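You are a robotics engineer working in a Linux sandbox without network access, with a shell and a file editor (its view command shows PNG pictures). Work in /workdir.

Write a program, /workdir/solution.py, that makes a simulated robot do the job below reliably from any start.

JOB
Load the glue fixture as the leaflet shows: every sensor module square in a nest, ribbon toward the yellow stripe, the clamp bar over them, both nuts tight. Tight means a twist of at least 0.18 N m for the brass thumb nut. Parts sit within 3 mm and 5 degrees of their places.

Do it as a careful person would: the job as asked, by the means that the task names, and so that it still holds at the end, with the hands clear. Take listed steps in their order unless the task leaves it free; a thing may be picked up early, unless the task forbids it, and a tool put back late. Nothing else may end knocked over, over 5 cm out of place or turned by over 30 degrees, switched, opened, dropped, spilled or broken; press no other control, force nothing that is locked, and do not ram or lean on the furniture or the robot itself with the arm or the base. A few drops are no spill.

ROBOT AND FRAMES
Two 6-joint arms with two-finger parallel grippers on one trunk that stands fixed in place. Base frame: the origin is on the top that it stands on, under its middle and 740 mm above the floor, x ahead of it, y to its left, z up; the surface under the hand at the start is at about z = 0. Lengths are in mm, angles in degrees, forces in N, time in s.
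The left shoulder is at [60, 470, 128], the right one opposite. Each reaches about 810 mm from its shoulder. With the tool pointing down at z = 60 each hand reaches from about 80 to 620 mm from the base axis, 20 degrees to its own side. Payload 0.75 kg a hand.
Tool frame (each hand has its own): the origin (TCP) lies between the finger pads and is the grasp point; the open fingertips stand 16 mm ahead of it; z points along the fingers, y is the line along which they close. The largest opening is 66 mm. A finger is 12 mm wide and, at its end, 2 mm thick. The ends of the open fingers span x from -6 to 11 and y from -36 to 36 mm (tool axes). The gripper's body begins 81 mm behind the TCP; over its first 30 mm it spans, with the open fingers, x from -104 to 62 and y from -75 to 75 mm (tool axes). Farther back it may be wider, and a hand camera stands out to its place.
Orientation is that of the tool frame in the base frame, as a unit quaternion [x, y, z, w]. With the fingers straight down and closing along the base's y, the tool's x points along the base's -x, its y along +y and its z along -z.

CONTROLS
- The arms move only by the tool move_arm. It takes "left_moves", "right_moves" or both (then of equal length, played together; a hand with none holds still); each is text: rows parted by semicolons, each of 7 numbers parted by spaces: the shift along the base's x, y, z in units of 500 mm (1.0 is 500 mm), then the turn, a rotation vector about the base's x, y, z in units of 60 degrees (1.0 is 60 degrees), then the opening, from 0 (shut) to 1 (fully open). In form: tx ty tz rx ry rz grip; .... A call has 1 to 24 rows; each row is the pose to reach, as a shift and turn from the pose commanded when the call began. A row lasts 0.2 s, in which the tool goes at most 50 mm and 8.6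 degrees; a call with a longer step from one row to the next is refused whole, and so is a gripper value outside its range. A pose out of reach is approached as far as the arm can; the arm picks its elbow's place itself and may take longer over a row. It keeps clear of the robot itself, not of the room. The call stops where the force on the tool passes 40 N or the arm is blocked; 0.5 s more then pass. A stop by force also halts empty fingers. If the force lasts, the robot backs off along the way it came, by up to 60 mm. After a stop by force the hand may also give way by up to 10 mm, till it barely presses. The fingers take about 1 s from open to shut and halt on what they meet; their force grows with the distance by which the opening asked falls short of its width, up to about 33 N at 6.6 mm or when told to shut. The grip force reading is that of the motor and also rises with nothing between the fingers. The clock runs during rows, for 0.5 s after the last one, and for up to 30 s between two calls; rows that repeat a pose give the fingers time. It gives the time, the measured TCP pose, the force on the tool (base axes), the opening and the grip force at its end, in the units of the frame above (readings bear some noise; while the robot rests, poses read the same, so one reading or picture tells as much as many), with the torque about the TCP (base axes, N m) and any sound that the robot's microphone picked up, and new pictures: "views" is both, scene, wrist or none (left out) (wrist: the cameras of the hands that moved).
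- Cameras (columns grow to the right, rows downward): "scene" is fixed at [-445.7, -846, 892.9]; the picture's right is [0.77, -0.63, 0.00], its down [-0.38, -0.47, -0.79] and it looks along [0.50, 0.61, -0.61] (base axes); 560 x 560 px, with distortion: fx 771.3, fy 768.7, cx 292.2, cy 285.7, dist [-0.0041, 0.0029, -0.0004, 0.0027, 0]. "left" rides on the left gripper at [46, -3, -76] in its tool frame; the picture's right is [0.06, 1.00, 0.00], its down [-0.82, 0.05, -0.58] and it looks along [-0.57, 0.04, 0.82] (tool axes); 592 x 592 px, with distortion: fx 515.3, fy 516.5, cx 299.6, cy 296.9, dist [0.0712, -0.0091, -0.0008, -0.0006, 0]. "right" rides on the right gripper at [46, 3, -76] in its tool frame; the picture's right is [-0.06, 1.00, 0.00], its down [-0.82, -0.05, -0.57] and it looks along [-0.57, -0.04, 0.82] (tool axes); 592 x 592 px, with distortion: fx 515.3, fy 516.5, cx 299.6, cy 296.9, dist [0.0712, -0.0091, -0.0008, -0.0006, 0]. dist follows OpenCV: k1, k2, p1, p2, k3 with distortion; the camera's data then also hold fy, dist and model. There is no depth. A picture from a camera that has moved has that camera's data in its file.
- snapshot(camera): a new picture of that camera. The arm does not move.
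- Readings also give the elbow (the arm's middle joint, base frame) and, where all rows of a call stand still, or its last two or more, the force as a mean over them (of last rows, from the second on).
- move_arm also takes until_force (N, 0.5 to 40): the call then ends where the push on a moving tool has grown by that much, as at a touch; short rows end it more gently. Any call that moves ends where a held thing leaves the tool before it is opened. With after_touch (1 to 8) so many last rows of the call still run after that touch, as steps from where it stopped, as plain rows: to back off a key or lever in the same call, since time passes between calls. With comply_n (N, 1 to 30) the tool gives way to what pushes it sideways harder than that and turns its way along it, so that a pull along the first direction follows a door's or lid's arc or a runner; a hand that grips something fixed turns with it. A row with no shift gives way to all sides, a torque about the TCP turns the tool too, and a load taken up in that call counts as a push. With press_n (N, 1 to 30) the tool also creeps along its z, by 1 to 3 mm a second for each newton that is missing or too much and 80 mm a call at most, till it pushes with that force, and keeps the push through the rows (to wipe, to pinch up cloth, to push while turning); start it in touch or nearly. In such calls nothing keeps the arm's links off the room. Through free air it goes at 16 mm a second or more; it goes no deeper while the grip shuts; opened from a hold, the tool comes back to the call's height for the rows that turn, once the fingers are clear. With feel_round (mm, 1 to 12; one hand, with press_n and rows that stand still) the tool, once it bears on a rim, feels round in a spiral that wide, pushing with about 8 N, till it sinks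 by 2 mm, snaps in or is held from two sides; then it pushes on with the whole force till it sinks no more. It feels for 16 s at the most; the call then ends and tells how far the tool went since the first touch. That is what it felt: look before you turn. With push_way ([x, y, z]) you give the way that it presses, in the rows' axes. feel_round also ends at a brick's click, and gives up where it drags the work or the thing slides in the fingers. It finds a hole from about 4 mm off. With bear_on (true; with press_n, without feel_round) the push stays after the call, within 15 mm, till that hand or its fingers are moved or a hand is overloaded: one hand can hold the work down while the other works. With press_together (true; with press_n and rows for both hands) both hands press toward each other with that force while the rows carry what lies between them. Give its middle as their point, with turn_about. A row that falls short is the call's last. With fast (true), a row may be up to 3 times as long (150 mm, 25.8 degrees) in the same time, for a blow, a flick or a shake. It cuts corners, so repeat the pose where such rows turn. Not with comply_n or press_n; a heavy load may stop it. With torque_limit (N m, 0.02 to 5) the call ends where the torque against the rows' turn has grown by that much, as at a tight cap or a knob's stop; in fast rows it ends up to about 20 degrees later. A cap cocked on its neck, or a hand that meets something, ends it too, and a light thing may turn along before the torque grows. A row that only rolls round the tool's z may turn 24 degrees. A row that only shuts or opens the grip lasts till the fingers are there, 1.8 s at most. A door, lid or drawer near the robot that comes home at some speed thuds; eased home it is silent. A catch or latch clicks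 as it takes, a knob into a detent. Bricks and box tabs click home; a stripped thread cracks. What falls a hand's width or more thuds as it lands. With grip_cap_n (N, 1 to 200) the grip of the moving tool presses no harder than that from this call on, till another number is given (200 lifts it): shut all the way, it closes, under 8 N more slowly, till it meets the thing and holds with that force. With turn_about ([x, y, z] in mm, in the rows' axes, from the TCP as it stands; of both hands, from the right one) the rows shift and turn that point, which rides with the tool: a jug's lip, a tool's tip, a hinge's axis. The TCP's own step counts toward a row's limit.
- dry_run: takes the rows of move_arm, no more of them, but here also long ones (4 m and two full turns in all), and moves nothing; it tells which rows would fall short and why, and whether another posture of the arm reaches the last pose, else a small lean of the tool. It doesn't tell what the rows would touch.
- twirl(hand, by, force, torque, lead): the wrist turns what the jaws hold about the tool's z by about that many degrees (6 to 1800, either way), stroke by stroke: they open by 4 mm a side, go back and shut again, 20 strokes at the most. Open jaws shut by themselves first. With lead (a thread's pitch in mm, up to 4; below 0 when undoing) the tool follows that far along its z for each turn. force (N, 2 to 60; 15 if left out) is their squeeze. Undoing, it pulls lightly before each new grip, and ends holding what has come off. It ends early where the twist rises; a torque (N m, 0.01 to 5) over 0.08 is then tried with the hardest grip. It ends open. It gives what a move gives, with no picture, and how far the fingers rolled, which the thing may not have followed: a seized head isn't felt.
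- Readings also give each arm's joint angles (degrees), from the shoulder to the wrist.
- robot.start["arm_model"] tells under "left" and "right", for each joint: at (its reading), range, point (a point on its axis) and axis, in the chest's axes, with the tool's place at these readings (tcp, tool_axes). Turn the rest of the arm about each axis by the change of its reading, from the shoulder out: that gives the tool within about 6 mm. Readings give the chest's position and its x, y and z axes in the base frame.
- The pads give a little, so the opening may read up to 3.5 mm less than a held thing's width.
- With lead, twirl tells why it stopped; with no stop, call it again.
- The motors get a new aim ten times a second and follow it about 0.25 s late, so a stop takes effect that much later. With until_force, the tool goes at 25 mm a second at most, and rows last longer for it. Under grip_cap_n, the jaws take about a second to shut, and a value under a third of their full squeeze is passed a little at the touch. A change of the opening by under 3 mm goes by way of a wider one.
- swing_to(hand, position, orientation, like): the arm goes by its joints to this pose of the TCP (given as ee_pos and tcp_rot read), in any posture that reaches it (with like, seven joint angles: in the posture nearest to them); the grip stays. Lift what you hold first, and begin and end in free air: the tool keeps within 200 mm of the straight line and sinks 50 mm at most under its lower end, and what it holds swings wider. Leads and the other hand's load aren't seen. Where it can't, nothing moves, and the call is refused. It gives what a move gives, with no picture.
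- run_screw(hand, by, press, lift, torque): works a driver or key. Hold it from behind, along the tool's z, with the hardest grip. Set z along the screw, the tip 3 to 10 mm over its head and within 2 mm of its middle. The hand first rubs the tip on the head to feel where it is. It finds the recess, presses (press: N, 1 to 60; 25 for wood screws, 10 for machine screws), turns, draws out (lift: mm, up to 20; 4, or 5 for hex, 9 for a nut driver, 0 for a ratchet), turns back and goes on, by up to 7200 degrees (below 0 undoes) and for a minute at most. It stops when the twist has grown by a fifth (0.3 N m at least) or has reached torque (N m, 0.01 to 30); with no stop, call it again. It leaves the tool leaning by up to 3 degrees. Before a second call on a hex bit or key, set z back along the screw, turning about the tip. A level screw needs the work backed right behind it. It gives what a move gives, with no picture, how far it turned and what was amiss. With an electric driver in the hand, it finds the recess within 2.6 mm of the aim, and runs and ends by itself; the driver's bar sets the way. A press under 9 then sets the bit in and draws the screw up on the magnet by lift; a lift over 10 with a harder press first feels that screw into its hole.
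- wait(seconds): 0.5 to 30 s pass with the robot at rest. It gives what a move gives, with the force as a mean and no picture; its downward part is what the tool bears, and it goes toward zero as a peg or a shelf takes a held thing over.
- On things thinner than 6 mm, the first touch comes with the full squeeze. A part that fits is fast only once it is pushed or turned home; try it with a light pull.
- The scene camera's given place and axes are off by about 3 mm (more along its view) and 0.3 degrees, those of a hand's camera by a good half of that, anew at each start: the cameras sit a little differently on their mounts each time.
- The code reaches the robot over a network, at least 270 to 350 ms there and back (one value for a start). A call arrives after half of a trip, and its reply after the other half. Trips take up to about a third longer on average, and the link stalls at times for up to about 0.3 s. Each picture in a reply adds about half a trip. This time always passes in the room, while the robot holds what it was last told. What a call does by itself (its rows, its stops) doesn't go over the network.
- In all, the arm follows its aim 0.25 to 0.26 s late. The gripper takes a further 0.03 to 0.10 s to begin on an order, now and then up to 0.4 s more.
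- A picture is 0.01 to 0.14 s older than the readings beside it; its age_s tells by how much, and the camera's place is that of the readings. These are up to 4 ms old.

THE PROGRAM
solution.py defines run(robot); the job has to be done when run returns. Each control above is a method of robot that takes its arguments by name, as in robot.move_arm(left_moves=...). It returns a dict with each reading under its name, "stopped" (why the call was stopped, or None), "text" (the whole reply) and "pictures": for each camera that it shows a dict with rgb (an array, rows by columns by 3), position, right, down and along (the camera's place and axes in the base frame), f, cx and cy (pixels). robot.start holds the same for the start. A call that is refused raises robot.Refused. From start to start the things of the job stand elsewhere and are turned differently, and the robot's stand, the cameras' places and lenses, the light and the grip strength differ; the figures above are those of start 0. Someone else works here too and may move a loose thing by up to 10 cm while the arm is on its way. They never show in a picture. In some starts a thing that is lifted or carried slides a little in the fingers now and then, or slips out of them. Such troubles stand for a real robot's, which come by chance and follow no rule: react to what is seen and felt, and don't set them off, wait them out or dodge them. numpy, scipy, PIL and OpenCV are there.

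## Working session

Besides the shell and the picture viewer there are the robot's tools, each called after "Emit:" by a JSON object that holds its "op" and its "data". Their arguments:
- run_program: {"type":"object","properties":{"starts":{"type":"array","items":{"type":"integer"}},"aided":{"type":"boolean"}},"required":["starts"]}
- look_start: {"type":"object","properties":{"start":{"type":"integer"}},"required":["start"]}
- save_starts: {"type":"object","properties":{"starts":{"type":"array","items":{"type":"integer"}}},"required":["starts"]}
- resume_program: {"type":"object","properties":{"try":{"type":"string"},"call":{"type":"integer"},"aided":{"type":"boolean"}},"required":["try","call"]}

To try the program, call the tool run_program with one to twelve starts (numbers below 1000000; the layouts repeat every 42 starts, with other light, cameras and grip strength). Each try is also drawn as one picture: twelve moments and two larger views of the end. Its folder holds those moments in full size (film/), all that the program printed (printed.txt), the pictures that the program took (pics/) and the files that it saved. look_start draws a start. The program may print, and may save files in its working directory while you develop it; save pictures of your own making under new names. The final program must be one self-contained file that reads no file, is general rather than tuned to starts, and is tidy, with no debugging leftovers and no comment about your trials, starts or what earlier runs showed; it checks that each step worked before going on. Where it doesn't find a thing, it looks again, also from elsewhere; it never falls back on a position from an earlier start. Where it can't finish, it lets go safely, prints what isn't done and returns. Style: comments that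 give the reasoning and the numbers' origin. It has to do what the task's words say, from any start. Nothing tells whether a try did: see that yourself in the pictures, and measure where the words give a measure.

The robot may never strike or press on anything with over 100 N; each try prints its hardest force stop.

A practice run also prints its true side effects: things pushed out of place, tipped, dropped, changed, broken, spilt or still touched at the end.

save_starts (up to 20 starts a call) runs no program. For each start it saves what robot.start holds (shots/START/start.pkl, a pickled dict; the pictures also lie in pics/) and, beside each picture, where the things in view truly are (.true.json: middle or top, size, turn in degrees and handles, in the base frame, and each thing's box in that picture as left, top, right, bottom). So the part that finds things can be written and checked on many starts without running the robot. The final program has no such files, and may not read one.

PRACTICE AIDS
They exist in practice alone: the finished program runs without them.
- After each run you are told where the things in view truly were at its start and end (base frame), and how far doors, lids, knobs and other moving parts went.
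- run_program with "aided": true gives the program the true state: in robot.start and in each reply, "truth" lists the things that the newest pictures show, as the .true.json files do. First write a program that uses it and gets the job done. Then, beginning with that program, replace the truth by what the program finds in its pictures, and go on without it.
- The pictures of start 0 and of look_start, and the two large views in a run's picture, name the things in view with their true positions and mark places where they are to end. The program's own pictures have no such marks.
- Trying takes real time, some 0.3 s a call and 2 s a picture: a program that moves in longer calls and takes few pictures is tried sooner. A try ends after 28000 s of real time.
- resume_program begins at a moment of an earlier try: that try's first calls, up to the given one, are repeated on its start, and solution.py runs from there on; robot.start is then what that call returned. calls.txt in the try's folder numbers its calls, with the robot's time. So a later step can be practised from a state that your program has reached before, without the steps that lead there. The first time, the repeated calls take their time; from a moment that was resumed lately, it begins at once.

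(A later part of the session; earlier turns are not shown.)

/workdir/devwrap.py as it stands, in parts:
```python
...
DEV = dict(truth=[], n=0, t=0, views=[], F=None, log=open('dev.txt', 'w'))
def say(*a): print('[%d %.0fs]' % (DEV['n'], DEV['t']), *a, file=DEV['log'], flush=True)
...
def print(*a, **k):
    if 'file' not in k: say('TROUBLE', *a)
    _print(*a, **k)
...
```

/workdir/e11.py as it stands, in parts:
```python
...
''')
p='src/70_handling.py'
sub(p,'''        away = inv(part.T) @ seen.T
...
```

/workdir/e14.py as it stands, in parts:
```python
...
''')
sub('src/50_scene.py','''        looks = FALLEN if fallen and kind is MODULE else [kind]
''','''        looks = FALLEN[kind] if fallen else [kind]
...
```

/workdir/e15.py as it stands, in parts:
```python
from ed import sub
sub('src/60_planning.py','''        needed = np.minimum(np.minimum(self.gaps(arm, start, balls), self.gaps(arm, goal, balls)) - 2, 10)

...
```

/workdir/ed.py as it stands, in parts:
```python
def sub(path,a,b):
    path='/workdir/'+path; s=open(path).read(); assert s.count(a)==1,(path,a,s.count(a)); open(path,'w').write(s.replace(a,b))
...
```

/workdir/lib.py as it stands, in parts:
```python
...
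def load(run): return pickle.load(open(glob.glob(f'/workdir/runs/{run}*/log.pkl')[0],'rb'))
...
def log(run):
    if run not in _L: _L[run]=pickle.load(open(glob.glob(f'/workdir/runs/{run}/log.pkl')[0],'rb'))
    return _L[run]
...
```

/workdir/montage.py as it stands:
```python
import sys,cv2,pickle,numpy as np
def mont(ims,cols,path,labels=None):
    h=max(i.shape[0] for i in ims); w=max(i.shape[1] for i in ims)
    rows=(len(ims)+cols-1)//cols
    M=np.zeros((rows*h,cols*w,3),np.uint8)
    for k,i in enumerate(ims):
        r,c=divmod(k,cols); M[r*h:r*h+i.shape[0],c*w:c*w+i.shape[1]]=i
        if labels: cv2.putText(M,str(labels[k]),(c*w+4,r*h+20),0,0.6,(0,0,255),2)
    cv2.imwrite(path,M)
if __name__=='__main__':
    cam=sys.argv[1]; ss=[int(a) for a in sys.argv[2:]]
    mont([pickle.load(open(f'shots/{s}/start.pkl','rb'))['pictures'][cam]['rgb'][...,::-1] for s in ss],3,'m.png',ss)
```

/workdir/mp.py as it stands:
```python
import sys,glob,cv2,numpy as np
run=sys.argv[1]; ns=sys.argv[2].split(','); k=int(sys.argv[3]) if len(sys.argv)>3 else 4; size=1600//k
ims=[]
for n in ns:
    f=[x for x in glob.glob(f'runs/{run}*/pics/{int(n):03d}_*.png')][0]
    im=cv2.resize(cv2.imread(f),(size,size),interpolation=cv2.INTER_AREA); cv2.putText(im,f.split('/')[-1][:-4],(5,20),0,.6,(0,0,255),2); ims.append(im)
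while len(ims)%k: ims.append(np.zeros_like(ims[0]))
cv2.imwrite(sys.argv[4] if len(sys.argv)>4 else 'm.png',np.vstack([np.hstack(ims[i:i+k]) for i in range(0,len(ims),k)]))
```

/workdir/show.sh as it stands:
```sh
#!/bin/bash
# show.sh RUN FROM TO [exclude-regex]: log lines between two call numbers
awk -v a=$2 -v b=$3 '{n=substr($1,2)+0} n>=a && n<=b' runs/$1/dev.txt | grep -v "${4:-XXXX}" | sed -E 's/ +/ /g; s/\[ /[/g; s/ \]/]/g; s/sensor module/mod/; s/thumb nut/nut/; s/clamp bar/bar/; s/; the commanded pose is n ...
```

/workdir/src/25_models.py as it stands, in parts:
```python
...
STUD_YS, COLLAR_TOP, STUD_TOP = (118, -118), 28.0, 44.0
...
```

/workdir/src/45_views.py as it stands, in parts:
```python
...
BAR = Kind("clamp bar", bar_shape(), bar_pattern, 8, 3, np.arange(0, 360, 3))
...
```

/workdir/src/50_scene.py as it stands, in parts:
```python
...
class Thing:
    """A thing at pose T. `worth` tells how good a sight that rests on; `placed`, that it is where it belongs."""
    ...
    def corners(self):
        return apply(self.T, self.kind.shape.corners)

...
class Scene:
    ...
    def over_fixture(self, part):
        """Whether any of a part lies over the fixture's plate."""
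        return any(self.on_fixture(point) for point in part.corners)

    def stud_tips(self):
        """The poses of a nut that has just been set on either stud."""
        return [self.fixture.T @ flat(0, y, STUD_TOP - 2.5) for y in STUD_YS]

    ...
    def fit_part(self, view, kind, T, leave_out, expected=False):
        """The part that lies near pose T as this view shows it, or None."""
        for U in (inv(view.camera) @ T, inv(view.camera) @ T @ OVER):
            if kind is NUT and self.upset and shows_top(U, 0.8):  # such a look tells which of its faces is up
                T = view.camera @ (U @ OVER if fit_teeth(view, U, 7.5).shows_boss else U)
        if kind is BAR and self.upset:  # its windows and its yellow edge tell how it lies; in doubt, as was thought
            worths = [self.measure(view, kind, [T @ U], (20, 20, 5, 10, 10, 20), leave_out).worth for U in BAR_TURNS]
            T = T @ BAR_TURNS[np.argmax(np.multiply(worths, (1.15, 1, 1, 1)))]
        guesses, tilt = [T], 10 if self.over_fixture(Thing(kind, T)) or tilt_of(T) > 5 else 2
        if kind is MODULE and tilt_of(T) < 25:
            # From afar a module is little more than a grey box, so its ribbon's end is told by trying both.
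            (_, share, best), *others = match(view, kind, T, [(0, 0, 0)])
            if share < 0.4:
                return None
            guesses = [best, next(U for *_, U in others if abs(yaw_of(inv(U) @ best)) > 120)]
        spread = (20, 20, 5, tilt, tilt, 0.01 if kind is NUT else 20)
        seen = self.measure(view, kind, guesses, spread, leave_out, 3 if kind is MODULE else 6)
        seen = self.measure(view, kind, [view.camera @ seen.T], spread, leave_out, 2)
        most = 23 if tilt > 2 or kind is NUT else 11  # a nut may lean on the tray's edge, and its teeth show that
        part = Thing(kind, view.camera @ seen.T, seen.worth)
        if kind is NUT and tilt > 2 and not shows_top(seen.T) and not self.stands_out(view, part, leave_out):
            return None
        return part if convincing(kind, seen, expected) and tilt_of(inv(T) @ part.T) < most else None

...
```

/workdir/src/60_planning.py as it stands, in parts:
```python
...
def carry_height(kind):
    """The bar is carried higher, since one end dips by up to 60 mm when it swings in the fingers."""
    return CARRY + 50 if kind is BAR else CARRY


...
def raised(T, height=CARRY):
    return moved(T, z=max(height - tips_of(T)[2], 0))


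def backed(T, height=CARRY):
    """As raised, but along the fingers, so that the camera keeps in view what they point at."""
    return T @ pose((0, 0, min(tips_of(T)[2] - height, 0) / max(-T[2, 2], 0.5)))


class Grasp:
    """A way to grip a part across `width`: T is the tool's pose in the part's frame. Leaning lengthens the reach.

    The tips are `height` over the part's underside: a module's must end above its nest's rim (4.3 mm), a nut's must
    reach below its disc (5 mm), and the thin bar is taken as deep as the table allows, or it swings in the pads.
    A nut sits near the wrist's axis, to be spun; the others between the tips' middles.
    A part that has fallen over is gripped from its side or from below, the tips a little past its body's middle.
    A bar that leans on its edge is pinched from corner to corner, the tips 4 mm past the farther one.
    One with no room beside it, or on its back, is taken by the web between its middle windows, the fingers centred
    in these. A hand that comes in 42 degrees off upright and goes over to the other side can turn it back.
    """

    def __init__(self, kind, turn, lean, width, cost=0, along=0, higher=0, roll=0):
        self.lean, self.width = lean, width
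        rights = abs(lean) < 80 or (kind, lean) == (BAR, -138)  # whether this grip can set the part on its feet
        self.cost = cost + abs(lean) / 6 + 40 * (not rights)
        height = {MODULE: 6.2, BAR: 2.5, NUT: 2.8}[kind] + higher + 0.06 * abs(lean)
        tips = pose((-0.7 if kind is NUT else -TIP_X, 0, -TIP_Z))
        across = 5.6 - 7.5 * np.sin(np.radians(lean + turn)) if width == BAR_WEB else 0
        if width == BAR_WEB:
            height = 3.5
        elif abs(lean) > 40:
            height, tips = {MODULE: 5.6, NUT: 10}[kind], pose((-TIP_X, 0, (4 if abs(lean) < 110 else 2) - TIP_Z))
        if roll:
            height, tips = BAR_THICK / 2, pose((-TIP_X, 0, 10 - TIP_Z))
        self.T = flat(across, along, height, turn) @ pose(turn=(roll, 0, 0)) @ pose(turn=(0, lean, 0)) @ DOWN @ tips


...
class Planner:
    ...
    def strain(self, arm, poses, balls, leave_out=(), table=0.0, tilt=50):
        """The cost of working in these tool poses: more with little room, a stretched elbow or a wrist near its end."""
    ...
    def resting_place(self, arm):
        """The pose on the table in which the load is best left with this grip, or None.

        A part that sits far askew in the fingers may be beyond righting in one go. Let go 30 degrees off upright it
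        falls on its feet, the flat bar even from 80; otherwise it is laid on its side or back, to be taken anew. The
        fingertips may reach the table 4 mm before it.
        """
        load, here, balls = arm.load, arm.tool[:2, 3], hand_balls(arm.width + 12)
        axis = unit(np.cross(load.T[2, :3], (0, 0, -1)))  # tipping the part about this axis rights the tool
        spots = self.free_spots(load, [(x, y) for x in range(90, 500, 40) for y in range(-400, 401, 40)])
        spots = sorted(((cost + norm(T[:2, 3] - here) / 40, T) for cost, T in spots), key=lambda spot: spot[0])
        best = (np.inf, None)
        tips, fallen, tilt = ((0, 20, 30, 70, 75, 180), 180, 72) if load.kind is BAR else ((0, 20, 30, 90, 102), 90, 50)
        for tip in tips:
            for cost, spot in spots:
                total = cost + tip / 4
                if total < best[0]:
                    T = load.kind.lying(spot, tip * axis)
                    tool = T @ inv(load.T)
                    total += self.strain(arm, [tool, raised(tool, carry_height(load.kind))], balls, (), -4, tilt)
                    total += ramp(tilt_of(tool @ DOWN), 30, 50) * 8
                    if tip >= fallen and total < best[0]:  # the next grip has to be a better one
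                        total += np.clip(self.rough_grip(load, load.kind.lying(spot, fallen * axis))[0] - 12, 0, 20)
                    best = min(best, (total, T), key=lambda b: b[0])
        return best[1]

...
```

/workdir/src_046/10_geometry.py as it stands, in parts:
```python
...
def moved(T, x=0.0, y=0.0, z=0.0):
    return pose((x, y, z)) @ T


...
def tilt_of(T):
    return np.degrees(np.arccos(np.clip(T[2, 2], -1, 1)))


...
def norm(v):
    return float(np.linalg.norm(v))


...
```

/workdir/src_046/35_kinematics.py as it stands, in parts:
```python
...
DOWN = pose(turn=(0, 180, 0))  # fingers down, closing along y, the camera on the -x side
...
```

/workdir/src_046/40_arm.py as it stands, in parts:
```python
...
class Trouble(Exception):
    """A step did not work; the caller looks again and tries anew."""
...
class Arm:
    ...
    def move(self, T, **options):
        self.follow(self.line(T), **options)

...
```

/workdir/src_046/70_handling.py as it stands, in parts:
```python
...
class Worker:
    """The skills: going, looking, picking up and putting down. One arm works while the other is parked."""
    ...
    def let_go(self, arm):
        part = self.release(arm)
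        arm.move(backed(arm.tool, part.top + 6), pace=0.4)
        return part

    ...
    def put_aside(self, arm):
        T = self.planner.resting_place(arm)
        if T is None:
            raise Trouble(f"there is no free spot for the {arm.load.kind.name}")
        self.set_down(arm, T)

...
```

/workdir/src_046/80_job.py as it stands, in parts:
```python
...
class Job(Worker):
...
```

```bash
cd /workdir && W=190 ./show.sh 047_start66 195 253 | grep -E "bar 0|off_slot|pushed" | head -50 | cut -c1-170; python mp.py 047_start66 196,209,213,233 4 m.png; python mp.py 047_start62 118,122,138,152 4 m2.png; python -c "
import cv2,numpy as np
a,b=cv2.imread('m.png'),cv2.imread('m2.png'); cv2.imwrite('m3.png',np.vstack([a,b]))"
```

```text
[195 440s] bar 0.72/513 moved [0. -0. -0. -0.2 0. -0.] at [0.3 1.6 43.3 0.4 0.2 -0.1] true [0. 51. 44.] yaw 0 tilt 0
[195 440s] off_slot [1.8 16.1] rel [0.4 1.8 15.3 0.4 0.2 -0.1] tips [-0. 0.5 2.1]
[196 442s] pushed [-0.6 -1.9 -7. -0.8 0.2 0.]
[197 443s] bar 0.73/522 moved [0. -0. 0. -0.2 -0. -0.] at [0.4 2.2 43.3 0.4 0.1 -0.1] true [1. 52. 44.] yaw 0 tilt 0
[197 443s] off_slot [2.3 16.1] rel [0.5 2.2 15.3 0.4 0. -0.1] tips [-0. 0.6 2.1]
[199 447s] bar 0.72/512 moved [0. 0. -0. 0.1 -0. -0.] at [0.6 2.1 43.2 0.4 -0. -0.] true [1. 52. 44.] yaw 0 tilt 0
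[199 447s] off_slot [2.1 16.1] rel [0.5 2. 15.3 0.4 -0. -0.] tips [-0. 0.6 2.1]
[201 450s] bar 0.73/519 moved [0. -0. 0. 0.1 -0.1 -0.] at [0.4 1.6 43.2 0.4 0.1 -0.] true [0. 51. 44.] yaw 0 tilt 0
[201 450s] off_slot [1.6 16.1] rel [0.5 1.5 15.3 0.4 0.1 -0.] tips [-0. 0.6 2.1]
[203 454s] pushed [-1.3 -3. -6.8 -0.8 0.2 0.]
[204 455s] bar 0.73/501 moved [-0. -0.3 0.1 -3.2 0.3 -0.1] at [-0.2 -2.8 37.5 -4.2 0.6 -0.1] true [0. 47. 34.] yaw 0 tilt 4
[204 455s] off_slot [3.5 18.3] rel [-0.3 -3.2 9.5 -4.3 0.6 -0.] tips [0. 0.8 2.1]
[209 464s] bar 0.74/543 moved [0. -0. 0.2 -0.9 -0.3 -0.1] at [-0.2 -0.1 58.9 -0.5 -0.4 -0.2] true [0. 50. 58.] yaw 0 tilt 1
[209 464s] off_slot [0.6 31.9] rel [0.1 0.1 30.9 -0.5 -0.4 -0.2] tips [0. 0.8 1.9]
[217 480s] bar 0.73/524 moved [-0. -0. -0. -0.1 0.3 0.] at [0.2 -0.3 45.9 -0. 0.7 0.1] true [0. 49. 46.] yaw 0 tilt 0
[217 480s] off_slot [0.4 17.9] rel [-0.1 -0.4 17.9 -0. 0.7 0.] tips [-0. 0.8 1.9]
[218 482s] pushed [-0.9 0.6 -0.9 -0.2 0.4 -0.1]
[219 484s] bar 0.76/550 moved [-0. -0.3 0. -3.2 -0.1 -0.] at [1. -1.3 39.6 -3. 0.3 0.1] true [1. 49. 37.] yaw 0 tilt 3
[219 484s] off_slot [1.6 17.6] rel [0.8 -1.3 11.5 -3. 0.3 0.1] tips [-0. 1. 2.]
[221 488s] pushed [-1. 0.5 -6. -0.2 0.3 -0.3]
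[222 489s] bar 0.72/501 moved [0. -0.3 0.2 -1.7 -0.5 -0.1] at [0.2 -0.2 37.2 -4.3 -0. 0.2] true [0. 50. 34.] yaw 0 tilt 4
[222 489s] off_slot [1. 18.2] rel [0.4 -0.3 9.3 -4.3 -0.1 0.3] tips [-0. 1.2 1.9]
[224 492s] pushed [-1.5 0.7 -6.9 -0.2 0.5 -0.6]
[225 494s] bar 0.73/504 moved [0. -0. 0. 0. -0. 0.] at [0.5 -0.3 37.3 -4.3 -0.1 0.3] true [0. 50. 33.] yaw 0 tilt 4
[225 494s] off_slot [1. 18.1] rel [0.5 -0.3 9.2 -4.3 -0.1 0.3] tips [-0. 1.3 1.8]
[227 497s] bar 0.72/500 moved [-0. -0. 0. 0. 0. 0.] at [0.4 -0.3 37.3 -4.3 0. 0.2] true [0. 50. 33.] yaw 0 tilt 4
[227 497s] off_slot [1. 18.1] rel [0.5 -0.3 9.2 -4.3 -0. 0.2] tips [-0. 1.3 1.8]
[232 505s] bar 0.81/608 moved [-0. 0. 0. -0.1 0.3 0.1] at [1.6 0.3 57.7 0.1 0.3 -0.] true [1. 50. 58.] yaw 0 tilt 0
[232 505s] off_slot [1.6 30.1] rel [1.5 0.5 29.9 0.1 0.3 0.] tips [-0. 1.2 1.8]
[237 514s] bar 0.76/549 moved [-0. -0. -0. -0. 0. -0.] at [-0.1 -0.1 46.3 -0.2 0. -0.1] true [0. 50. 46.] yaw 0 tilt 0
[237 514s] off_slot [0.6 18.7] rel [-0.2 -0.1 18.4 -0.2 0.1 -0.2] tips [-0. 1.2 1.8]
[240 519s] bar 0.78/563 moved [-0. -0. 0. -0. 0. 0.] at [-0.2 0.2 46.5 -0.1 0. -0.] true [0. 50. 46.] yaw 0 tilt 0
[240 519s] off_slot [0.3 18.7] rel [-0.2 0.2 18.5 -0.1 0. 0.] tips [-0. 1.2 1.8]
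[241 522s] pushed [-0.1 -1.7 -3.9 -0.6 0.2 -0.5]
[242 523s] bar 0.79/566 moved [-0. -0. 0. -0.1 0.1 -0.] at [0. 2.3 43.3 0.4 -0.1 0.5] true [0. 52. 44.] yaw 0 tilt 0
[242 523s] off_slot [2.5 16.2] rel [0.1 2.3 15.3 0.4 -0.1 0.4] tips [-0. 1.3 1.8]
[243 525s] pushed [-0.1 -2.9 -7.1 -1.1 0.3 -0.4]
[244 526s] bar 0.78/567 moved [0. -0. 0.1 -0.4 -0.1 -0.] at [0.1 3.5 43.5 0.5 -0.2 0.4] true [0. 53. 44.] yaw 0 tilt 1
[244 526s] off_slot [3.6 16.2] rel [0.3 3.4 15.3 0.5 -0.2 0.4] tips [-0. 1.3 1.8]
[246 530s] bar 0.78/563 moved [0. 0. 0. 0.4 -0.1 -0.] at [0.4 2.2 43.4 0.4 -0.2 0.2] true [0. 52. 44.] yaw 0 tilt 0
[246 530s] off_slot [2.3 16.2] rel [0.1 2.2 15.3 0.4 -0.2 0.2] tips [-0. 1.3 1.7]
[248 534s] bar 0.78/567 moved [0. -0. 0. 0.2 -0.2 -0.] at [-0.3 1.3 43.3 0.4 -0.4 0.2] true [0. 51. 44.] yaw 0 tilt 0
[248 534s] off_slot [1.5 16.1] rel [-0.1 1.4 15.3 0.4 -0.4 0.2] tips [-0. 1.3 1.7]
[250 537s] bar 0.77/543 moved [-0. -0.3 0.1 -3.3 0.3 0.] at [-1. -4.9 37.9 -4.4 0.2 -0.1] true [-1. 45. 34.] yaw 0 tilt 4
[250 537s] off_slot [5.5 18.9] rel [-1.2 -5. 9.9 -4.4 0.1 -0.] tips [-0. 1.4 1.7]
```

View /workdir/m3.png

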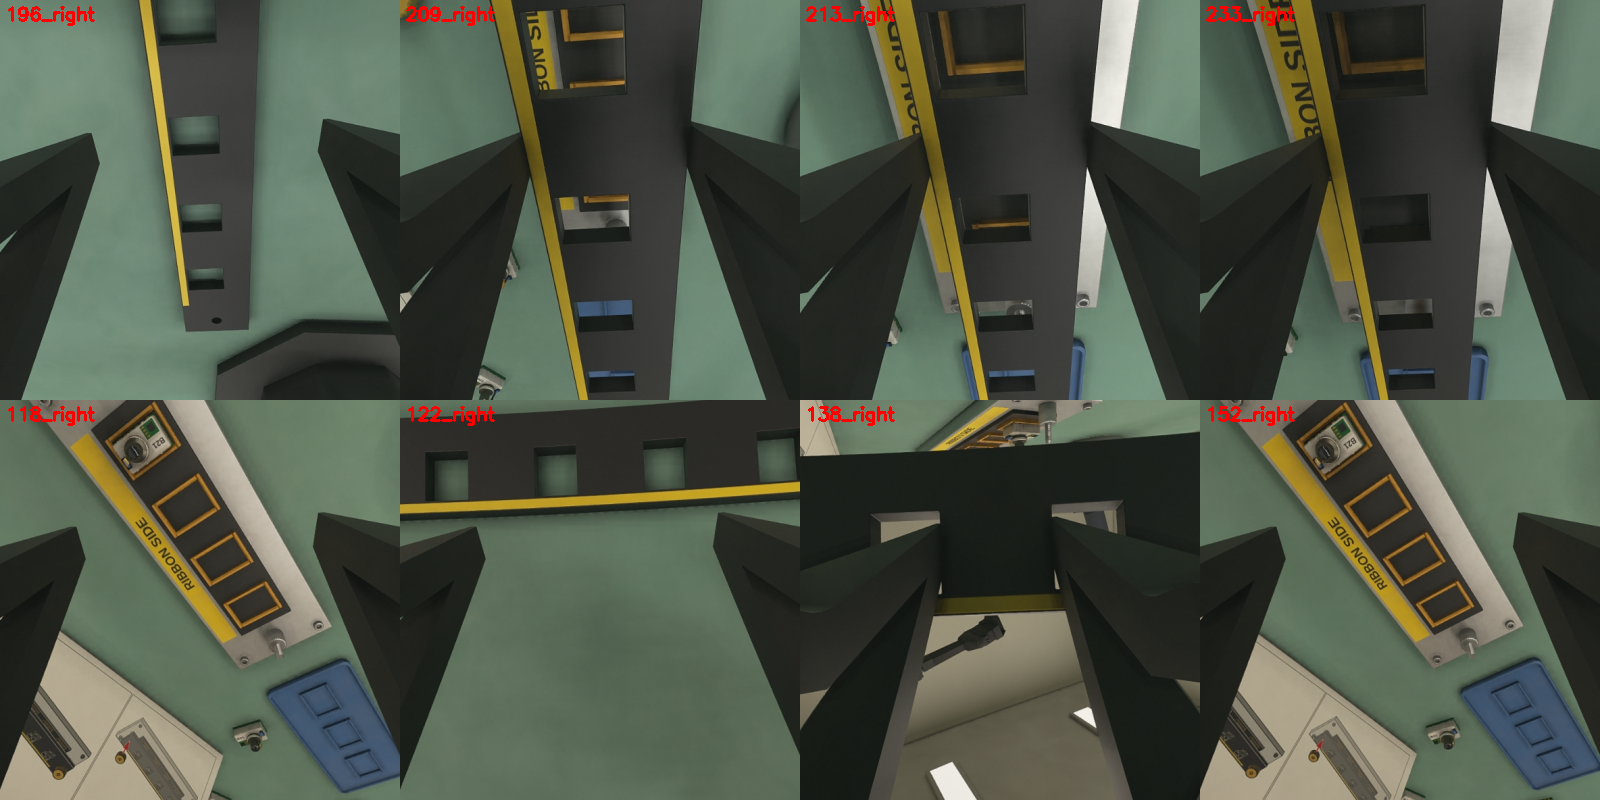

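```bash
cd /workdir; W=190 ./show.sh 047_start68 120 161 | grep -E "bar 0|TROUBLE|FETCH|SEARCH" | awk '/TROUBLE/{print p2; print p1; print} {p2=p1; p1=$0}' | cut -c1-180; W=190 ./show.sh 047_start67 108 140 | grep -vE "fixture" | awk '!/bar 0/{if(p)print p; print; p=""} /bar 0/{p=$0}' | cut -c1-180; python - <<'EOF'
from lib import *
D=log('047_start67')
for c in D['calls']:
    if 112<=c[0]<=134: print(c[0],np.round(c[5],1),c[7],c[4])
D=log('047_start62')
for c in D['calls']:
    if 114<=c[0]<=121: print(c[0],np.round(c[5],1),c[7],c[4])
EOF
```

```text
[126 302s] bar 0.79/358 moved [-21.6 0.5 2.6 -1. 2.9 -30.7] at [97.3 -315.6 -3.5 147.1 -81.1 11.5] true [72. -379. 0.] yaw 94 tilt 180
[126 302s] bar 0.78/345 moved [-0. -0. 0. 0. -0. -0.] at [97.3 -315.5 -3.5 147.1 -81.1 11.4] true [72. -379. 0.] yaw 94 tilt 180
[126 302s] TROUBLE Trying anew: the bar lies otherwise than it seemed
[131 320s] bar 0.75/197 moved [-0. 0.2 0.3 0.1 -0.2 -0.] at [13.2 -360.5 14.1 73.7 -60.5 67.4] true [72. -379. 0.] yaw 94 tilt 180
[131 320s] bar 0.75/197 moved [-0. 0.1 -0. -0. 0. -0.] at [13.1 -360.5 14.1 73.8 -60.5 67.4] true [72. -379. 0.] yaw 94 tilt 180
[131 320s] TROUBLE Trying anew: the bar lies otherwise than it seemed
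[135 333s] bar 0.68/256 moved [-0. 0.1 -0.8 0. -1.1 0.] at [13. -359.8 14. 74.5 -61.3 66.8] true [72. -379. 0.] yaw 94 tilt 180
[135 333s] bar 0.68/256 moved [-0. 0. -0. -0. -0. 0.] at [12.9 -359.8 14. 74.5 -61.3 66.9] true [72. -379. 0.] yaw 94 tilt 180
[135 333s] TROUBLE Trying anew: no hand can get at the bar
[141 347s] bar 0.76/233 moved [0.7 -24.5 0. 0. 0. -1.] at [24.3 -346.4 35.6 -14. -170.2 -41.1] true [72. -379. 0.] yaw 94 tilt 180
[141 347s] bar 0.81/298 moved [1. -0.2 -0. 0. -0. -0.5] at [23.3 -346.4 35.6 -13.4 -170.4 -41.1] true [72. -379. 0.] yaw 94 tilt 180
[141 347s] TROUBLE Trying anew: the bar lies otherwise than it seemed
[147 364s] bar 0.26/35 moved [-0. 0. -0. 0. 0. 0.] at [8. -290.5 -9.5 -92.7 -5.1 -152.5] true [72. -379. 0.] yaw 94 tilt 180
[147 364s] bar 0.26/35 moved [-0. 0. -0. 0. 0. 0.] at [8. -290.5 -9.5 -92.7 -5.2 -152.5] true [72. -379. 0.] yaw 94 tilt 180
[147 364s] TROUBLE Trying anew: the bar is not where it was
[156 394s] bar 0.47/41 moved [0. -0. -0. 0. -0. 0.] at [-2.2 -417.1 80. -27.2 44. 106.8] true [52. -332. 0.] yaw 94 tilt 180
[156 394s] bar 0.47/41 moved [0. -0. -0. 0. -0. 0.] at [-2.2 -417.1 80. -27.2 44. 106.8] true [52. -332. 0.] yaw 94 tilt 180
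[156 394s] TROUBLE Trying anew: the bar is not where it was
[109 265s] settled [-0.5 -0.2 0.1 -0.3 -0.7 0.1]
[110 266s] opening 0 -> 30.1
[110 266s] PUT ASIDE
[110 266s] FLIP 74.99999999988587 63.922751716035826
[110 266s] SET DOWN [326.1 -279.9 23.4 0.9 75. -0.1]
[116 283s] bar 0.95/168 moved [-0. 0. 0.2 0.1 0.3 -0.] at [112.1 -181.5 38.7 0.5 75.8 0.2] true [117. -179. 36.] yaw -180 tilt 105
[117 286s] slow [0. -0.4 1.4 0.5 0.3 -0.1]
[118 288s] pushed [-0.2 -1.3 -1.7 -0.2 0.2 0.1]
[119 289s] pushed [0. -1.6 -2.4 0.2 0.1 -0.2]
[121 292s] TROUBLE Trying anew: the right hand has met something
[122 293s] PUT ASIDE
[122 293s] FLIP 74.99999999988009 66.28305835423599
[122 293s] SET DOWN [326.1 -280. 23.2 0.8 75. -0.1]
[125 300s] bar 1.00/176 moved [-0. -0. -0.1 -0. -0.2 0.] at [114. -181.6 125.4 1.1 74.7 -0.1] true [118. -180. 124.] yaw -180 tilt 106
[127 303s] bar 0.95/168 moved [-0. 0. 0. 0. -0.1 0.] at [113.1 -182.2 36.1 0.8 75.2 -0.2] true [117. -180. 34.] yaw -180 tilt 106
[128 305s] slow [-0.1 0.3 -2.4 0. 0.2 -0.]
[129 307s] pushed [-0.1 0. 0.7 0.3 0. -0.]
[130 309s] pushed [-0.1 -0.8 -2.8 0.6 0.5 -0.3]
[132 312s] opening 42 -> 42.0
[134 315s] bar 0.97/419 moved [0.1 -0.3 -0. 0. -0. 0.2] at [48.7 -221.3 17.5 -1.3 13.1 -9.6] true [151. -176. 0.] yaw -179 tilt 0
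[134 315s] TROUBLE Trying anew: the bar lies otherwise than it seemed
[135 319s] REVIEW
[138 326s] mod 0.80/117 moved [0.1 0.3 -1.5 0.3 2.7 -0.7] at [0.1 -74.7 14.5 0.3 2.7 -0.7] true [1. -74. 16.5] yaw 0 tilt 0
[138 326s] SEATED True mod
[138 326s] PICK right bar [261.1 -320.2 17.5 -1.3 13.1 -9.8] lean 0 width 45.8
[140 330s] bar 0.90/336 moved [0. 0. 0. 0. -0.1 -0.] at [151.5 -176.4 -0.2 -1.7 0. -179.4] true [151. -176. 0.] yaw -179 tilt 0
[140 330s] TROUBLE Trying anew: the bar is not where it was
[140 330s] SEARCH [array([261.1, -320.2, 17.5])]
[140 330s] REVIEW
112 [ 325.1 -285.5  169.2] [1.2, 0.0, 1.7] [61.3, -18.7, 0.0, 136.1, -60.6, 55.7, 7.7]
113 [ 320.9 -274.9  131.5] [-0.1, 0.6, 1.6] [67.4, -10.8, 0.0, 146.6, -85.9, 56.4, 127.3]
114 [ 320.8 -274.9  131.2] [0.3, 1.1, 1.4] [67.4, -10.8, 0.0, 146.6, -86.0, 56.4, 127.3]
115 [ 315.7 -275.1   40.8] [0.3, 1.9, 1.7] [68.9, 11.7, 0.0, 151.7, -104.4, 60.7, 160.6]
116 [ 315.7 -275.3   40.7] [0.9, 0.8, 1.8] [69.0, 11.8, 0.0, 151.8, -104.4, 60.7, 160.6]
117 [ 317.1 -274.    28.9] [-1.1, -3.6, 1.5] [69.2, 16.2, 0.0, 151.2, -106.2, 62.8, 164.5]
118 [ 317.3 -273.1   26.9] [-2.6, -3.4, 1.6] [69.2, 16.7, 0.0, 151.1, -106.5, 62.8, 165.7]
119 [ 317.1 -272.7   24.6] [-2.0, -3.0, 3.4] [69.2, 17.2, 0.0, 151.0, -106.7, 62.8, 165.7]
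120 [ 316.7 -271.3   25.3] [-11.4, -7.8, 26.6] [69.4, 17.4, 0.0, 151.0, -107.1, 63.3, 165.3]
121 [ 316.7 -270.9   25.5] [-1.2, -2.4, 0.1] [69.5, 17.4, 0.0, 151.0, -107.1, 63.4, 165.1]
122 [ 316.7 -270.8   25.4] [-2.1, -3.1, -1.2] [69.5, 17.4, 0.0, 151.0, -107.1, 63.3, 164.9]
123 [ 317.9 -271.6  126.9] [-0.5, 0.0, -6.8] [69.4, -8.3, 0.0, 148.5, -91.5, 59.1, 133.1]
124 [ 318.5 -276.1  128.6] [1.7, 5.5, -4.8] [68.9, -9.2, 0.0, 148.7, -90.6, 59.1, 133.4]
125 [ 318.3 -276.6  128.2] [1.0, 4.4, -5.4] [68.9, -9.2, 0.0, 148.7, -90.4, 59.1, 133.4]
126 [ 316.8 -275.8   38.2] [-0.3, 0.7, 1.5] [68.9, 12.7, 0.0, 151.7, -104.7, 61.2, 161.6]
127 [ 316.8 -275.9   38.1] [-0.3, 0.8, 2.1] [68.9, 12.7, 0.0, 151.7, -104.7, 61.3, 161.6]
128 [ 317.4 -274.7   32.5] [-1.4, -3.4, 1.8] [68.9, 14.8, 0.0, 151.5, -106.0, 62.1, 163.7]
129 [ 317.3 -274.4   24.3] [-2.4, -4.7, 2.6] [68.9, 16.9, 0.0, 151.2, -106.8, 62.4, 165.4]
130 [ 317.3 -273.5   24.8] [-5.4, -6.7, 16.4] [69.1, 17.2, 0.0, 151.2, -107.0, 63.0, 165.4]
131 [ 317.3 -273.4   25. ] [0.4, -3.3, 2.5] [69.1, 17.2, 0.0, 151.2, -107.0, 63.1, 165.3]
132 [ 317.3 -273.7   25. ] [-0.6, -3.0, 1.4] [69.1, 17.2, 0.0, 151.1, -106.8, 63.1, 165.3]
133 [ 245.4 -270.3   56.7] [0.7, 5.3, -5.6] [89.6, 7.5, 0.0, 153.6, -83.9, 67.9, 157.4]
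134 [ 245.4 -270.6   56.7] [0.6, 4.6, -4.6] [89.6, 7.5, 0.0, 153.6, -83.8, 67.9, 157.4]
114 [ 372.7 -370.7   40.3] [1.9, -0.3, 0.8] [-7.5, 32.6, 0.0, 105.5, 44.3, 93.9, -148.7]
115 [ 372. -371.   30.] [-2.0, 0.2, 0.8] [-7.6, 34.1, 0.0, 105.6, 44.3, 93.0, -149.9]
116 [ 374.4 -370.8   27. ] [-0.5, 0.0, 1.0] [-7.7, 34.4, 0.0, 105.6, 44.8, 92.2, -150.6]
117 [ 374.2 -370.7   26.3] [0.3, -1.9, 6.6] [-7.8, 34.5, 0.0, 105.6, 44.9, 92.2, -150.4]
118 [ 374.6 -370.5   26.4] [2.0, 0.2, -2.2] [-7.8, 34.5, 0.0, 105.7, 45.0, 92.1, -150.4]
119 [ 375.5 -370.2   26.2] [4.5, -1.1, -2.2] [-7.8, 34.5, 0.0, 105.7, 45.2, 91.8, -150.6]
120 [ 402.9 -413.7   48.4] [-6.4, 1.6, 2.4] [-13.1, 35.4, 0.0, 97.3, 42.2, 98.9, -148.0]
121 [ 403.1 -413.8   48.4] [-6.4, 1.5, 2.1] [-13.1, 35.4, 0.0, 97.2, 42.2, 98.9, -148.0]
```

```bash
cd /workdir && cat > e16.py <<'EOF'
from ed import sub
sub('src/60_planning.py','''class Grasp:
''','''def drawn_off(T, part):
    """The tool pose just clear of a part that was let go. A flat hand leaves level, not to lift what leans on it."""
    return moved(T, *(-55 * T[:3, 2] * (1, 1, 0))) if tilt_of(T @ DOWN) > 55 else backed(T, part.top + 6)


class Grasp:
''')
sub('src/60_planning.py','''                    total += self.strain(arm, [tool, raised(tool, carry_height(load.kind))], balls, (), -4, tilt)
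''','''                    poses = [tool, raised(tool, carry_height(load.kind)), drawn_off(tool, Thing(load.kind, T))]
                    total += self.strain(arm, poses, balls, (), -4, tilt)
''')
sub('src/70_handling.py','''arm.move(backed(arm.tool, part.top + 6), pace=0.4)''','''arm.move(drawn_off(arm.tool, part), pace=0.4)''')
sub('src/50_scene.py','''            return None
        return part if convincing''','''            return None
        if kind is BAR and tilt > 2 and norm(seen.T[:3, 3]) < 260 and not self.borne(part):
            return None  # from close by only a piece of it shows, which other poses fit as well
        return part if convincing''')
sub('src/50_scene.py','''    def stud_tips(self):
''','''    def borne(self, part):
        """Whether the table or the fixture may bear a part, with 8 mm to spare for the tray and the camera's error."""
        return -8 < part.corners[:, 2].min() < (STUD_TOP if self.over_fixture(part) else 0) + 8

    def stud_tips(self):
''')
EOF
python e16.py; cat >> flipper.py <<'EOF'
# this test ends once the bar is seen upright after having been on its back
_step2 = Job.step
def step2(s, kind, doubtful):
    if kind is BAR: DEV.setdefault('stage', 0)
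    return _step2(s, kind, doubtful)
Job.step = step2
def insert(s, arm, slot, _i=Worker.insert):
    if arm.load.kind is BAR: say('UPRIGHT AGAIN'); DEV['fin'] = 1; return s.put_aside(arm) or (_ for _ in ()).throw(Trouble('test over'))
    return _i(s, arm, slot)
Worker.insert = insert
Job.undone = lambda s: [] if DEV.get('fin') else [BAR]
Job.review = lambda s, kind: None
EOF
./mk.sh flipper.py; python - <<'EOF'
from lib import *
print(BAR.shape.corners.shape)
EOF
grep -n "def over_fixture" -A4 src/50_scene.py
```

```text
(168, 3)
98:    def over_fixture(self, part):
99-        """Whether any of a part lies over the fixture's plate."""
100-        return any(self.on_fixture(point) for point in part.corners)
101-
102-    def borne(self, part):
```

```bash
cd /workdir && python - <<'EOF'
from ed import sub
sub('src/50_scene.py','''a part, with 8 mm to spare for the tray and the camera's error."""
        return -8 < part.corners[:, 2].min() < (STUD_TOP if self.over_fixture(part) else 0) + 8''','''a part, leaving room for the tray and the camera's error."""
        return -8 < part.corners[:, 2].min() < (STUD_TOP if self.over_fixture(part) else 12)''')
EOF
./mk.sh flipper.py
```

```text
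(no output)
```

Emit:
{"op": "run_program", "data": {"starts": [62,66,75,79], "aided": true}}

```text
start 62: the program ran to its end; ended at 307 s after 118 calls; force stops 0; side effects: none; picture: runs/048_start62/film.png
truly, at the start (base frame, mm): sensor module middle [261.0, 377.0, 14.0], turned -10.0 degrees; sensor module middle [400.0, 270.0, 14.0], turned 111.0 degrees; sensor module middle [298.0, 179.0, 14.0], turned 172.0 degrees; sensor module middle [212.0, -76.0, 33.0], turned -81.0 degrees; clamp bar middle [357.0, -367.0, 4.0], turned -46.0 degrees; brass thumb nut middle [167.0, -300.0, 8.0], turned 167.0 degrees; brass thumb nut middle [57.0, -314.0, 8.0], turned 164.0 degrees; leaflet middle [469.0, 2.0, 133.0], turned -82.0 degrees; blue carrier tray middle [210.0, 235.0, 4.0], turned -90.0 degrees
truly, at the end (base frame, mm): sensor module middle [261.0, 377.0, 14.0], turned -10.0 degrees; sensor module middle [298.0, 179.0, 14.0], turned 172.0 degrees; sensor module middle [212.0, -76.0, 33.0], turned -81.0 degrees; clamp bar middle [377.0, -400.0, 4.0], turned -90.0 degrees; brass thumb nut middle [167.0, -300.0, 8.0], turned 167.0 degrees; brass thumb nut middle [57.0, -314.0, 8.0], turned 164.0 degrees; blue carrier tray middle [210.0, 235.0, 4.0], turned -90.0 degrees
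Trying anew: the clamp bar lies otherwise than it seemed
Trying anew: the clamp bar lies otherwise than it seemed
Trying anew: the clamp bar lies otherwise than it seemed
Trying anew: test over

start 66: the program ran to its end; ended at 271 s after 112 calls; force stops 0; side effects: none; picture: runs/048_start66/film.png
truly, at the start (base frame, mm): sensor module middle [313.0, 281.0, 14.0], turned 123.0 degrees; sensor module middle [127.0, 358.0, 14.0], turned -34.0 degrees; sensor module middle [257.0, 102.0, 14.0], turned 95.0 degrees; sensor module middle [162.0, -76.0, 33.0], turned -81.0 degrees; clamp bar middle [201.0, -351.0, 4.0], turned -100.0 degrees; brass thumb nut middle [-26.0, -299.0, 8.0], turned 88.0 degrees; brass thumb nut middle [264.0, -86.0, 8.0], turned 115.0 degrees; leaflet middle [444.0, 4.0, 133.0], turned -88.0 degrees; blue carrier tray middle [160.0, 235.0, 4.0], turned -90.0 degrees
truly, at the end (base frame, mm): sensor module middle [313.0, 281.0, 14.0], turned 123.0 degrees; sensor module middle [127.0, 358.0, 14.0], turned -34.0 degrees; sensor module middle [257.0, 102.0, 14.0], turned 95.0 degrees; sensor module middle [162.0, -76.0, 33.0], turned -81.0 degrees; clamp bar middle [330.0, -360.0, 4.0], turned -59.0 degrees; brass thumb nut middle [-26.0, -299.0, 8.0], turned 88.0 degrees; brass thumb nut middle [264.0, -86.0, 8.0], turned 115.0 degrees; blue carrier tray middle [160.0, 235.0, 4.0], turned -90.0 degrees
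Trying anew: the clamp bar lies otherwise than it seemed
Trying anew: the clamp bar lies otherwise than it seemed
Trying anew: the clamp bar lies otherwise than it seemed
Trying anew: test over

start 75: the program ran to its end; ended at 301 s after 109 calls; force stops 0; side effects: none; picture: runs/048_start75/film.png
truly, at the start (base frame, mm): sensor module middle [108.0, 96.0, 14.0], turned -160.0 degrees; sensor module middle [319.0, -65.0, 14.0], turned 79.0 degrees; sensor module middle [198.0, 126.0, 14.0], turned 79.0 degrees; sensor module middle [212.0, -126.0, 33.0], turned -81.0 degrees; clamp bar middle [424.0, -410.0, 4.0], turned -174.0 degrees; brass thumb nut middle [114.0, -182.0, 8.0], turned 62.0 degrees; brass thumb nut middle [336.0, -145.0, 8.0], turned -121.0 degrees; leaflet middle [505.0, -56.0, 133.0], turned -94.0 degrees; blue carrier tray middle [277.0, 193.0, 4.0], turned -104.0 degrees
truly, at the end (base frame, mm): sensor module middle [108.0, 96.0, 14.0], turned -160.0 degrees; sensor module middle [319.0, -65.0, 14.0], turned 79.0 degrees; sensor module middle [198.0, 126.0, 14.0], turned 79.0 degrees; sensor module middle [212.0, -126.0, 33.0], turned -81.0 degrees; clamp bar middle [369.0, -401.0, 4.0], turned -60.0 degrees; brass thumb nut middle [114.0, -182.0, 8.0], turned 62.0 degrees; brass thumb nut middle [336.0, -145.0, 8.0], turned -121.0 degrees; blue carrier tray middle [277.0, 193.0, 4.0], turned -104.0 degrees
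Trying anew: the clamp bar lies otherwise than it seemed
Trying anew: the clamp bar lies otherwise than it seemed
Trying anew: the clamp bar lies otherwise than it seemed
Trying anew: test over

start 79: the program ran to its end; ended at 332 s after 122 calls; force stops 0; side effects: none; picture: runs/048_start79/film.png
truly, at the start (base frame, mm): sensor module middle [69.0, 299.0, 14.0], turned 39.0 degrees; sensor module middle [385.0, 236.0, 14.0], turned 62.0 degrees; sensor module middle [152.0, 45.0, 14.0], turned -126.0 degrees; sensor module middle [262.0, -76.0, 33.0], turned -81.0 degrees; clamp bar middle [370.0, -262.0, 4.0], turned 88.0 degrees; brass thumb nut middle [244.0, -376.0, 8.0], turned 86.0 degrees; brass thumb nut middle [200.0, -211.0, 8.0], turned 155.0 degrees; leaflet middle [536.0, -17.0, 133.0], turned -91.0 degrees; blue carrier tray middle [145.0, 144.0, 4.0], turned -122.0 degrees
truly, at the end (base frame, mm): sensor module middle [69.0, 299.0, 14.0], turned 39.0 degrees; sensor module middle [152.0, 45.0, 14.0], turned -126.0 degrees; sensor module middle [262.0, -76.0, 33.0], turned -81.0 degrees; clamp bar middle [417.0, -353.0, 4.0], turned -60.0 degrees; brass thumb nut middle [244.0, -376.0, 8.0], turned 86.0 degrees; brass thumb nut middle [200.0, -211.0, 8.0], turned 155.0 degrees
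Trying anew: the clamp bar lies otherwise than it seemed
Trying anew: the clamp bar lies otherwise than it seemed
Trying anew: the clamp bar lies otherwise than it seemed
Trying anew: the clamp bar lies otherwise than it seemed
Trying anew: the clamp bar lies otherwise than it seemed
Trying anew: test over
```

```bash
cd /workdir; for r in runs/048*; do echo "== $r"; grep -E "PRETEND|FLIP|FETCH|SET DOWN|TROUBLE|UPRIGHT|PICK|END|bar 0|Error" $r/dev.txt | sed -E 's/ +/ /g' | awk '/TROUBLE/{print "      " p1} !/bar 0/{print} {p1=$0}' | cut -c1-170; done
```

```text
== runs/048_start62
[35 96s] PRETEND
[35 96s] FETCH clamp bar [ 355.4 -365.4 10. 166.8 66.8 0.1]
[45 147s] FLIP 74.99999999988873 62.62893548363536
[45 147s] SET DOWN [ 371.9 -363.3 23.4 -76.8 43.6 99.4]
      [59 179s] clamp bar 0.58/131 moved [ 0.2 0. 0.1 0.1 0. -0.3] at [ 173.9 -326.8 10. -27. 14.5 121.1] true [ 176. -329. 9.] yaw -62 tilt 155
[59 179s] TROUBLE Trying anew: the clamp bar lies otherwise than it seemed
[60 184s] PICK right clamp bar [ 378.8 -376.6 10. -27. 14.6 120.7] lean 0 width 45.8
      [63 192s] clamp bar 0.99/321 moved [ 0. -0. -0. 0. 0. 0.] at [ 175.3 -331.8 7.6 -92. -154.4 0.6] true [ 176. -330. 0.] yaw -62 tilt 180
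[63 192s] TROUBLE Trying anew: the clamp bar lies otherwise than it seemed
[63 192s] FETCH clamp bar [ 380.2 -381.5 7.6 -92.6 -154.1 0.6]
[74 215s] FLIP 69.999999999895 68.1860025669913
[74 215s] SET DOWN [ 371.9 -363.3 22.4 -36.3 -63.3 -52.4]
      [87 243s] clamp bar 0.99/513 moved [-0. -0. -0. -0. 0. 0.] at [ 179.6 -335.4 0.4 -0.4 -0.3 -62.1] true [ 179. -334. 0.] yaw -62 tilt 0
[87 243s] TROUBLE Trying anew: the clamp bar lies otherwise than it seemed
[88 248s] PICK right clamp bar [ 384.6 -384.9 0.4 0. 0. -62.5] lean 0 width 45.8
[103 276s] UPRIGHT AGAIN
[103 276s] SET DOWN [ 370. -400. 0. 0. 0. -0.4]
      [116 301s] clamp bar 0.90/673 moved [-0. -0. -0. 0. -0. -0.] at [ 165.8 -351. -0.6 -0.1 -0. 0.2] true [ 167. -350. 0.] yaw 0 tilt 0
[116 301s] TROUBLE Trying anew: test over
[118 306s] END [('ule', False), ('ule', False), ('ule', False), ('ule', False), ('nut', False), ('nut', False), ('bar', False)] real 329 s cpu 59
== runs/048_start66
[34 98s] PRETEND
[34 98s] FETCH clamp bar [ 200.9 -346.2 7.4 178.5 -16.4 1.3]
[55 153s] FLIP 69.99999999989464 68.36717130774576
[55 153s] SET DOWN [ 331.8 -363.3 21.6 -36.9 -63. -52.7]
      [67 182s] clamp bar 0.53/178 moved [ 13.6 3.1 6.1 6.5 4.4 -10.6] at [ 138.7 -340.3 19.3 -78. -132.8 -20.7] true [ 158. -299. 0.] yaw 127 tilt 0
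[67 182s] TROUBLE Trying anew: the clamp bar lies otherwise than it seemed
[68 186s] FETCH clamp bar [ 298.4 -388.3 19.3 -78.9 -132.3 -20.9]
      [70 192s] clamp bar 0.64/343 moved [-0. 0. 0.1 0.1 0.1 0. ] at [ 76.2 -361.5 -1. -3.2 3. 126.8] true [ 158. -299. 0.] yaw 127 tilt 0
[70 192s] TROUBLE Trying anew: the clamp bar lies otherwise than it seemed
[77 192s] PICK right clamp bar [ 235.7 -408.7 -1. 0. 0. 126.1] lean 0 width 45.8
      [82 206s] clamp bar 0.83/609 moved [-0. 0. -0. 0. -0. -0.] at [ 156.4 -300.5 -3. 1.7 0.5 126.6] true [ 158. -299. 0.] yaw 127 tilt 0
[82 206s] TROUBLE Trying anew: the clamp bar lies otherwise than it seemed
[83 211s] PICK right clamp bar [ 316.7 -348.7 -3. 0. 0. 125.9] lean 0 width 45.8
[97 236s] UPRIGHT AGAIN
[97 236s] SET DOWN [ 330. -360. 0. 0. 0. 29.3]
      [110 263s] clamp bar 0.90/701 moved [-0. -0. 0. 0. 0. -0.] at [ 168.2 -311.5 -2. -0.2 0.6 30.6] true [ 170. -310. 0.] yaw 31 tilt 0
[110 263s] TROUBLE Trying anew: test over
[112 271s] END [('ule', False), ('ule', False), ('ule', False), ('ule', False), ('nut', False), ('nut', False), ('bar', False)] real 286 s cpu 54
== runs/048_start75
[33 97s] PRETEND
[33 97s] FETCH clamp bar [ 424.7 -407.7 8.7 132.7 -120.3 0.7]
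[43 148s] FLIP 69.99999999989565 67.86781995066112
[43 148s] SET DOWN [ 411.9 -403.3 21.7 -36.6 -63.1 -52.2]
      [56 180s] clamp bar 0.62/307 moved [-0. 0. -0. 0. 0. 0.] at [ 169.1 -348.3 0.5 -0.2 -0.2 -63.1] true [ 212. -325. 0.] yaw 117 tilt 180
[56 180s] TROUBLE Trying anew: the clamp bar lies otherwise than it seemed
[57 184s] PICK right clamp bar [ 378.1 -446.9 0.5 0. 0. -63.2] lean 0 width 45.8
      [59 191s] clamp bar 0.82/294 moved [ 0. -0. 0. 0. -0. 0.] at [ 168.4 -348.1 8.4 153.3 -93.8 -0.5] true [ 212. -325. 0.] yaw 117 tilt 180
[59 191s] TROUBLE Trying anew: the clamp bar lies otherwise than it seemed
[59 191s] FETCH clamp bar [ 377.4 -446.6 8.4 153.2 -93.9 -0.5]
[69 211s] FLIP 69.99999999989471 68.33524923546209
[69 211s] SET DOWN [ 411.9 -403.3 21.6 -36.6 -63.1 -52.2]
      [82 242s] clamp bar 0.99/492 moved [ 0. -0. 0. 0. -0. -0.] at [ 172.9 -352.9 1.4 -0.5 -0.5 -62.3] true [ 170. -349. 0.] yaw -63 tilt 0
[82 242s] TROUBLE Trying anew: the clamp bar lies otherwise than it seemed
[83 247s] PICK right clamp bar [ 381.7 -451.4 1.4 0. 0. -62.4] lean 12 width 45.8
[95 269s] UPRIGHT AGAIN
[95 269s] SET DOWN [ 370. -400. 0. 0. 0. 29.9]
      [107 295s] clamp bar 0.84/593 moved [ 0. -0. -0. -0. -0. -0.] at [ 160.8 -301.7 0.4 0.3 -0.5 30.1] true [ 159. -301. 0.] yaw 30 tilt 0
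[107 295s] TROUBLE Trying anew: test over
[109 300s] END [('ule', False), ('ule', False), ('ule', False), ('ule', False), ('nut', False), ('nut', False), ('bar', False)] real 321 s cpu 58
== runs/048_start79
[35 99s] PRETEND
[35 99s] FETCH clamp bar [ 367.6 -269.3 5.2 -5.3 -179.5 0.8]
[44 148s] FLIP 69.9999999998953 68.05342204594773
[44 148s] SET DOWN [ 409.9 -323.8 21.5 -54.9 -54. -78.5]
      [57 177s] clamp bar 0.56/281 moved [ 0.4 0.1 -0.1 -0. 0. -0.2] at [ 107.7 -291.3 0.7 -0.5 -0.2 90.7] true [ 157. -289. 0.] yaw 92 tilt 180
[57 177s] TROUBLE Trying anew: the clamp bar lies otherwise than it seemed
[58 181s] FETCH clamp bar [ 352.2 -340.2 6. 123.8 -125.8 6.3]
      [63 194s] clamp bar 0.53/226 moved [-0. 0. 0. 0. -0.3 -0. ] at [ 107.3 -292.2 1.2 -1.6 -1.5 -87.9] true [ 157. -289. 0.] yaw 92 tilt 180
[63 194s] TROUBLE Trying anew: the clamp bar lies otherwise than it seemed
[64 197s] PICK right clamp bar [ 360.5 -345.4 1.2 0. 0. -89. ] lean 0 width 45.8
      [66 202s] clamp bar 0.83/297 moved [-0. -0. 0. 0. 0. -0.] at [ 106. -292.3 8.3 129.2 -125. -0.7] true [ 157. -289. 0.] yaw 92 tilt 180
[66 202s] TROUBLE Trying anew: the clamp bar lies otherwise than it seemed
[66 202s] FETCH clamp bar [ 359.3 -345.4 8.3 128.1 -126.2 -0.7]
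[81 233s] FLIP 74.99999999988934 62.33672681114244
[81 233s] SET DOWN [ 370. -323.9 22.9 -57.8 58.1 74.9]
      [93 260s] clamp bar 0.61/136 moved [ 0.1 -0. 0.1 0. 0. -0.1] at [ 117.4 -289.1 10.8 -19.8 19.5 88.3] true [ 166. -286. 9.] yaw 92 tilt 25
[93 260s] TROUBLE Trying anew: the clamp bar lies otherwise than it seemed
[94 265s] PICK right clamp bar [ 370.6 -342.3 10.8 -19.6 19.6 87.3] lean 0 width 45.8
      [96 271s] clamp bar 0.90/419 moved [ 0. -0. 0. -0. -0. 0.] at [ 164.6 -289.8 1.1 0.5 -0.7 90.8] true [ 165. -287. 0.] yaw 91 tilt 0
[96 271s] TROUBLE Trying anew: the clamp bar lies otherwise than it seemed
[96 271s] PICK right clamp bar [ 417.9 -343.8 1.1 0. 0. 89.8] lean 0 width 45.8
[108 300s] UPRIGHT AGAIN
[108 300s] SET DOWN [ 410. -360. 0. 0. 0. 28.9]
      [120 324s] clamp bar 0.89/688 moved [-0. -0. -0. -0. 0. 0.] at [ 156.8 -305.8 -0. -0.1 0.2 30. ] true [ 157. -303. 0.] yaw 30 tilt 0
[120 324s] TROUBLE Trying anew: test over
[122 332s] END [('ule', False), ('ule', False), ('ule', False), ('ule', False), ('nut', False), ('nut', False), ('bar', False)] real 346 s cpu 60
```

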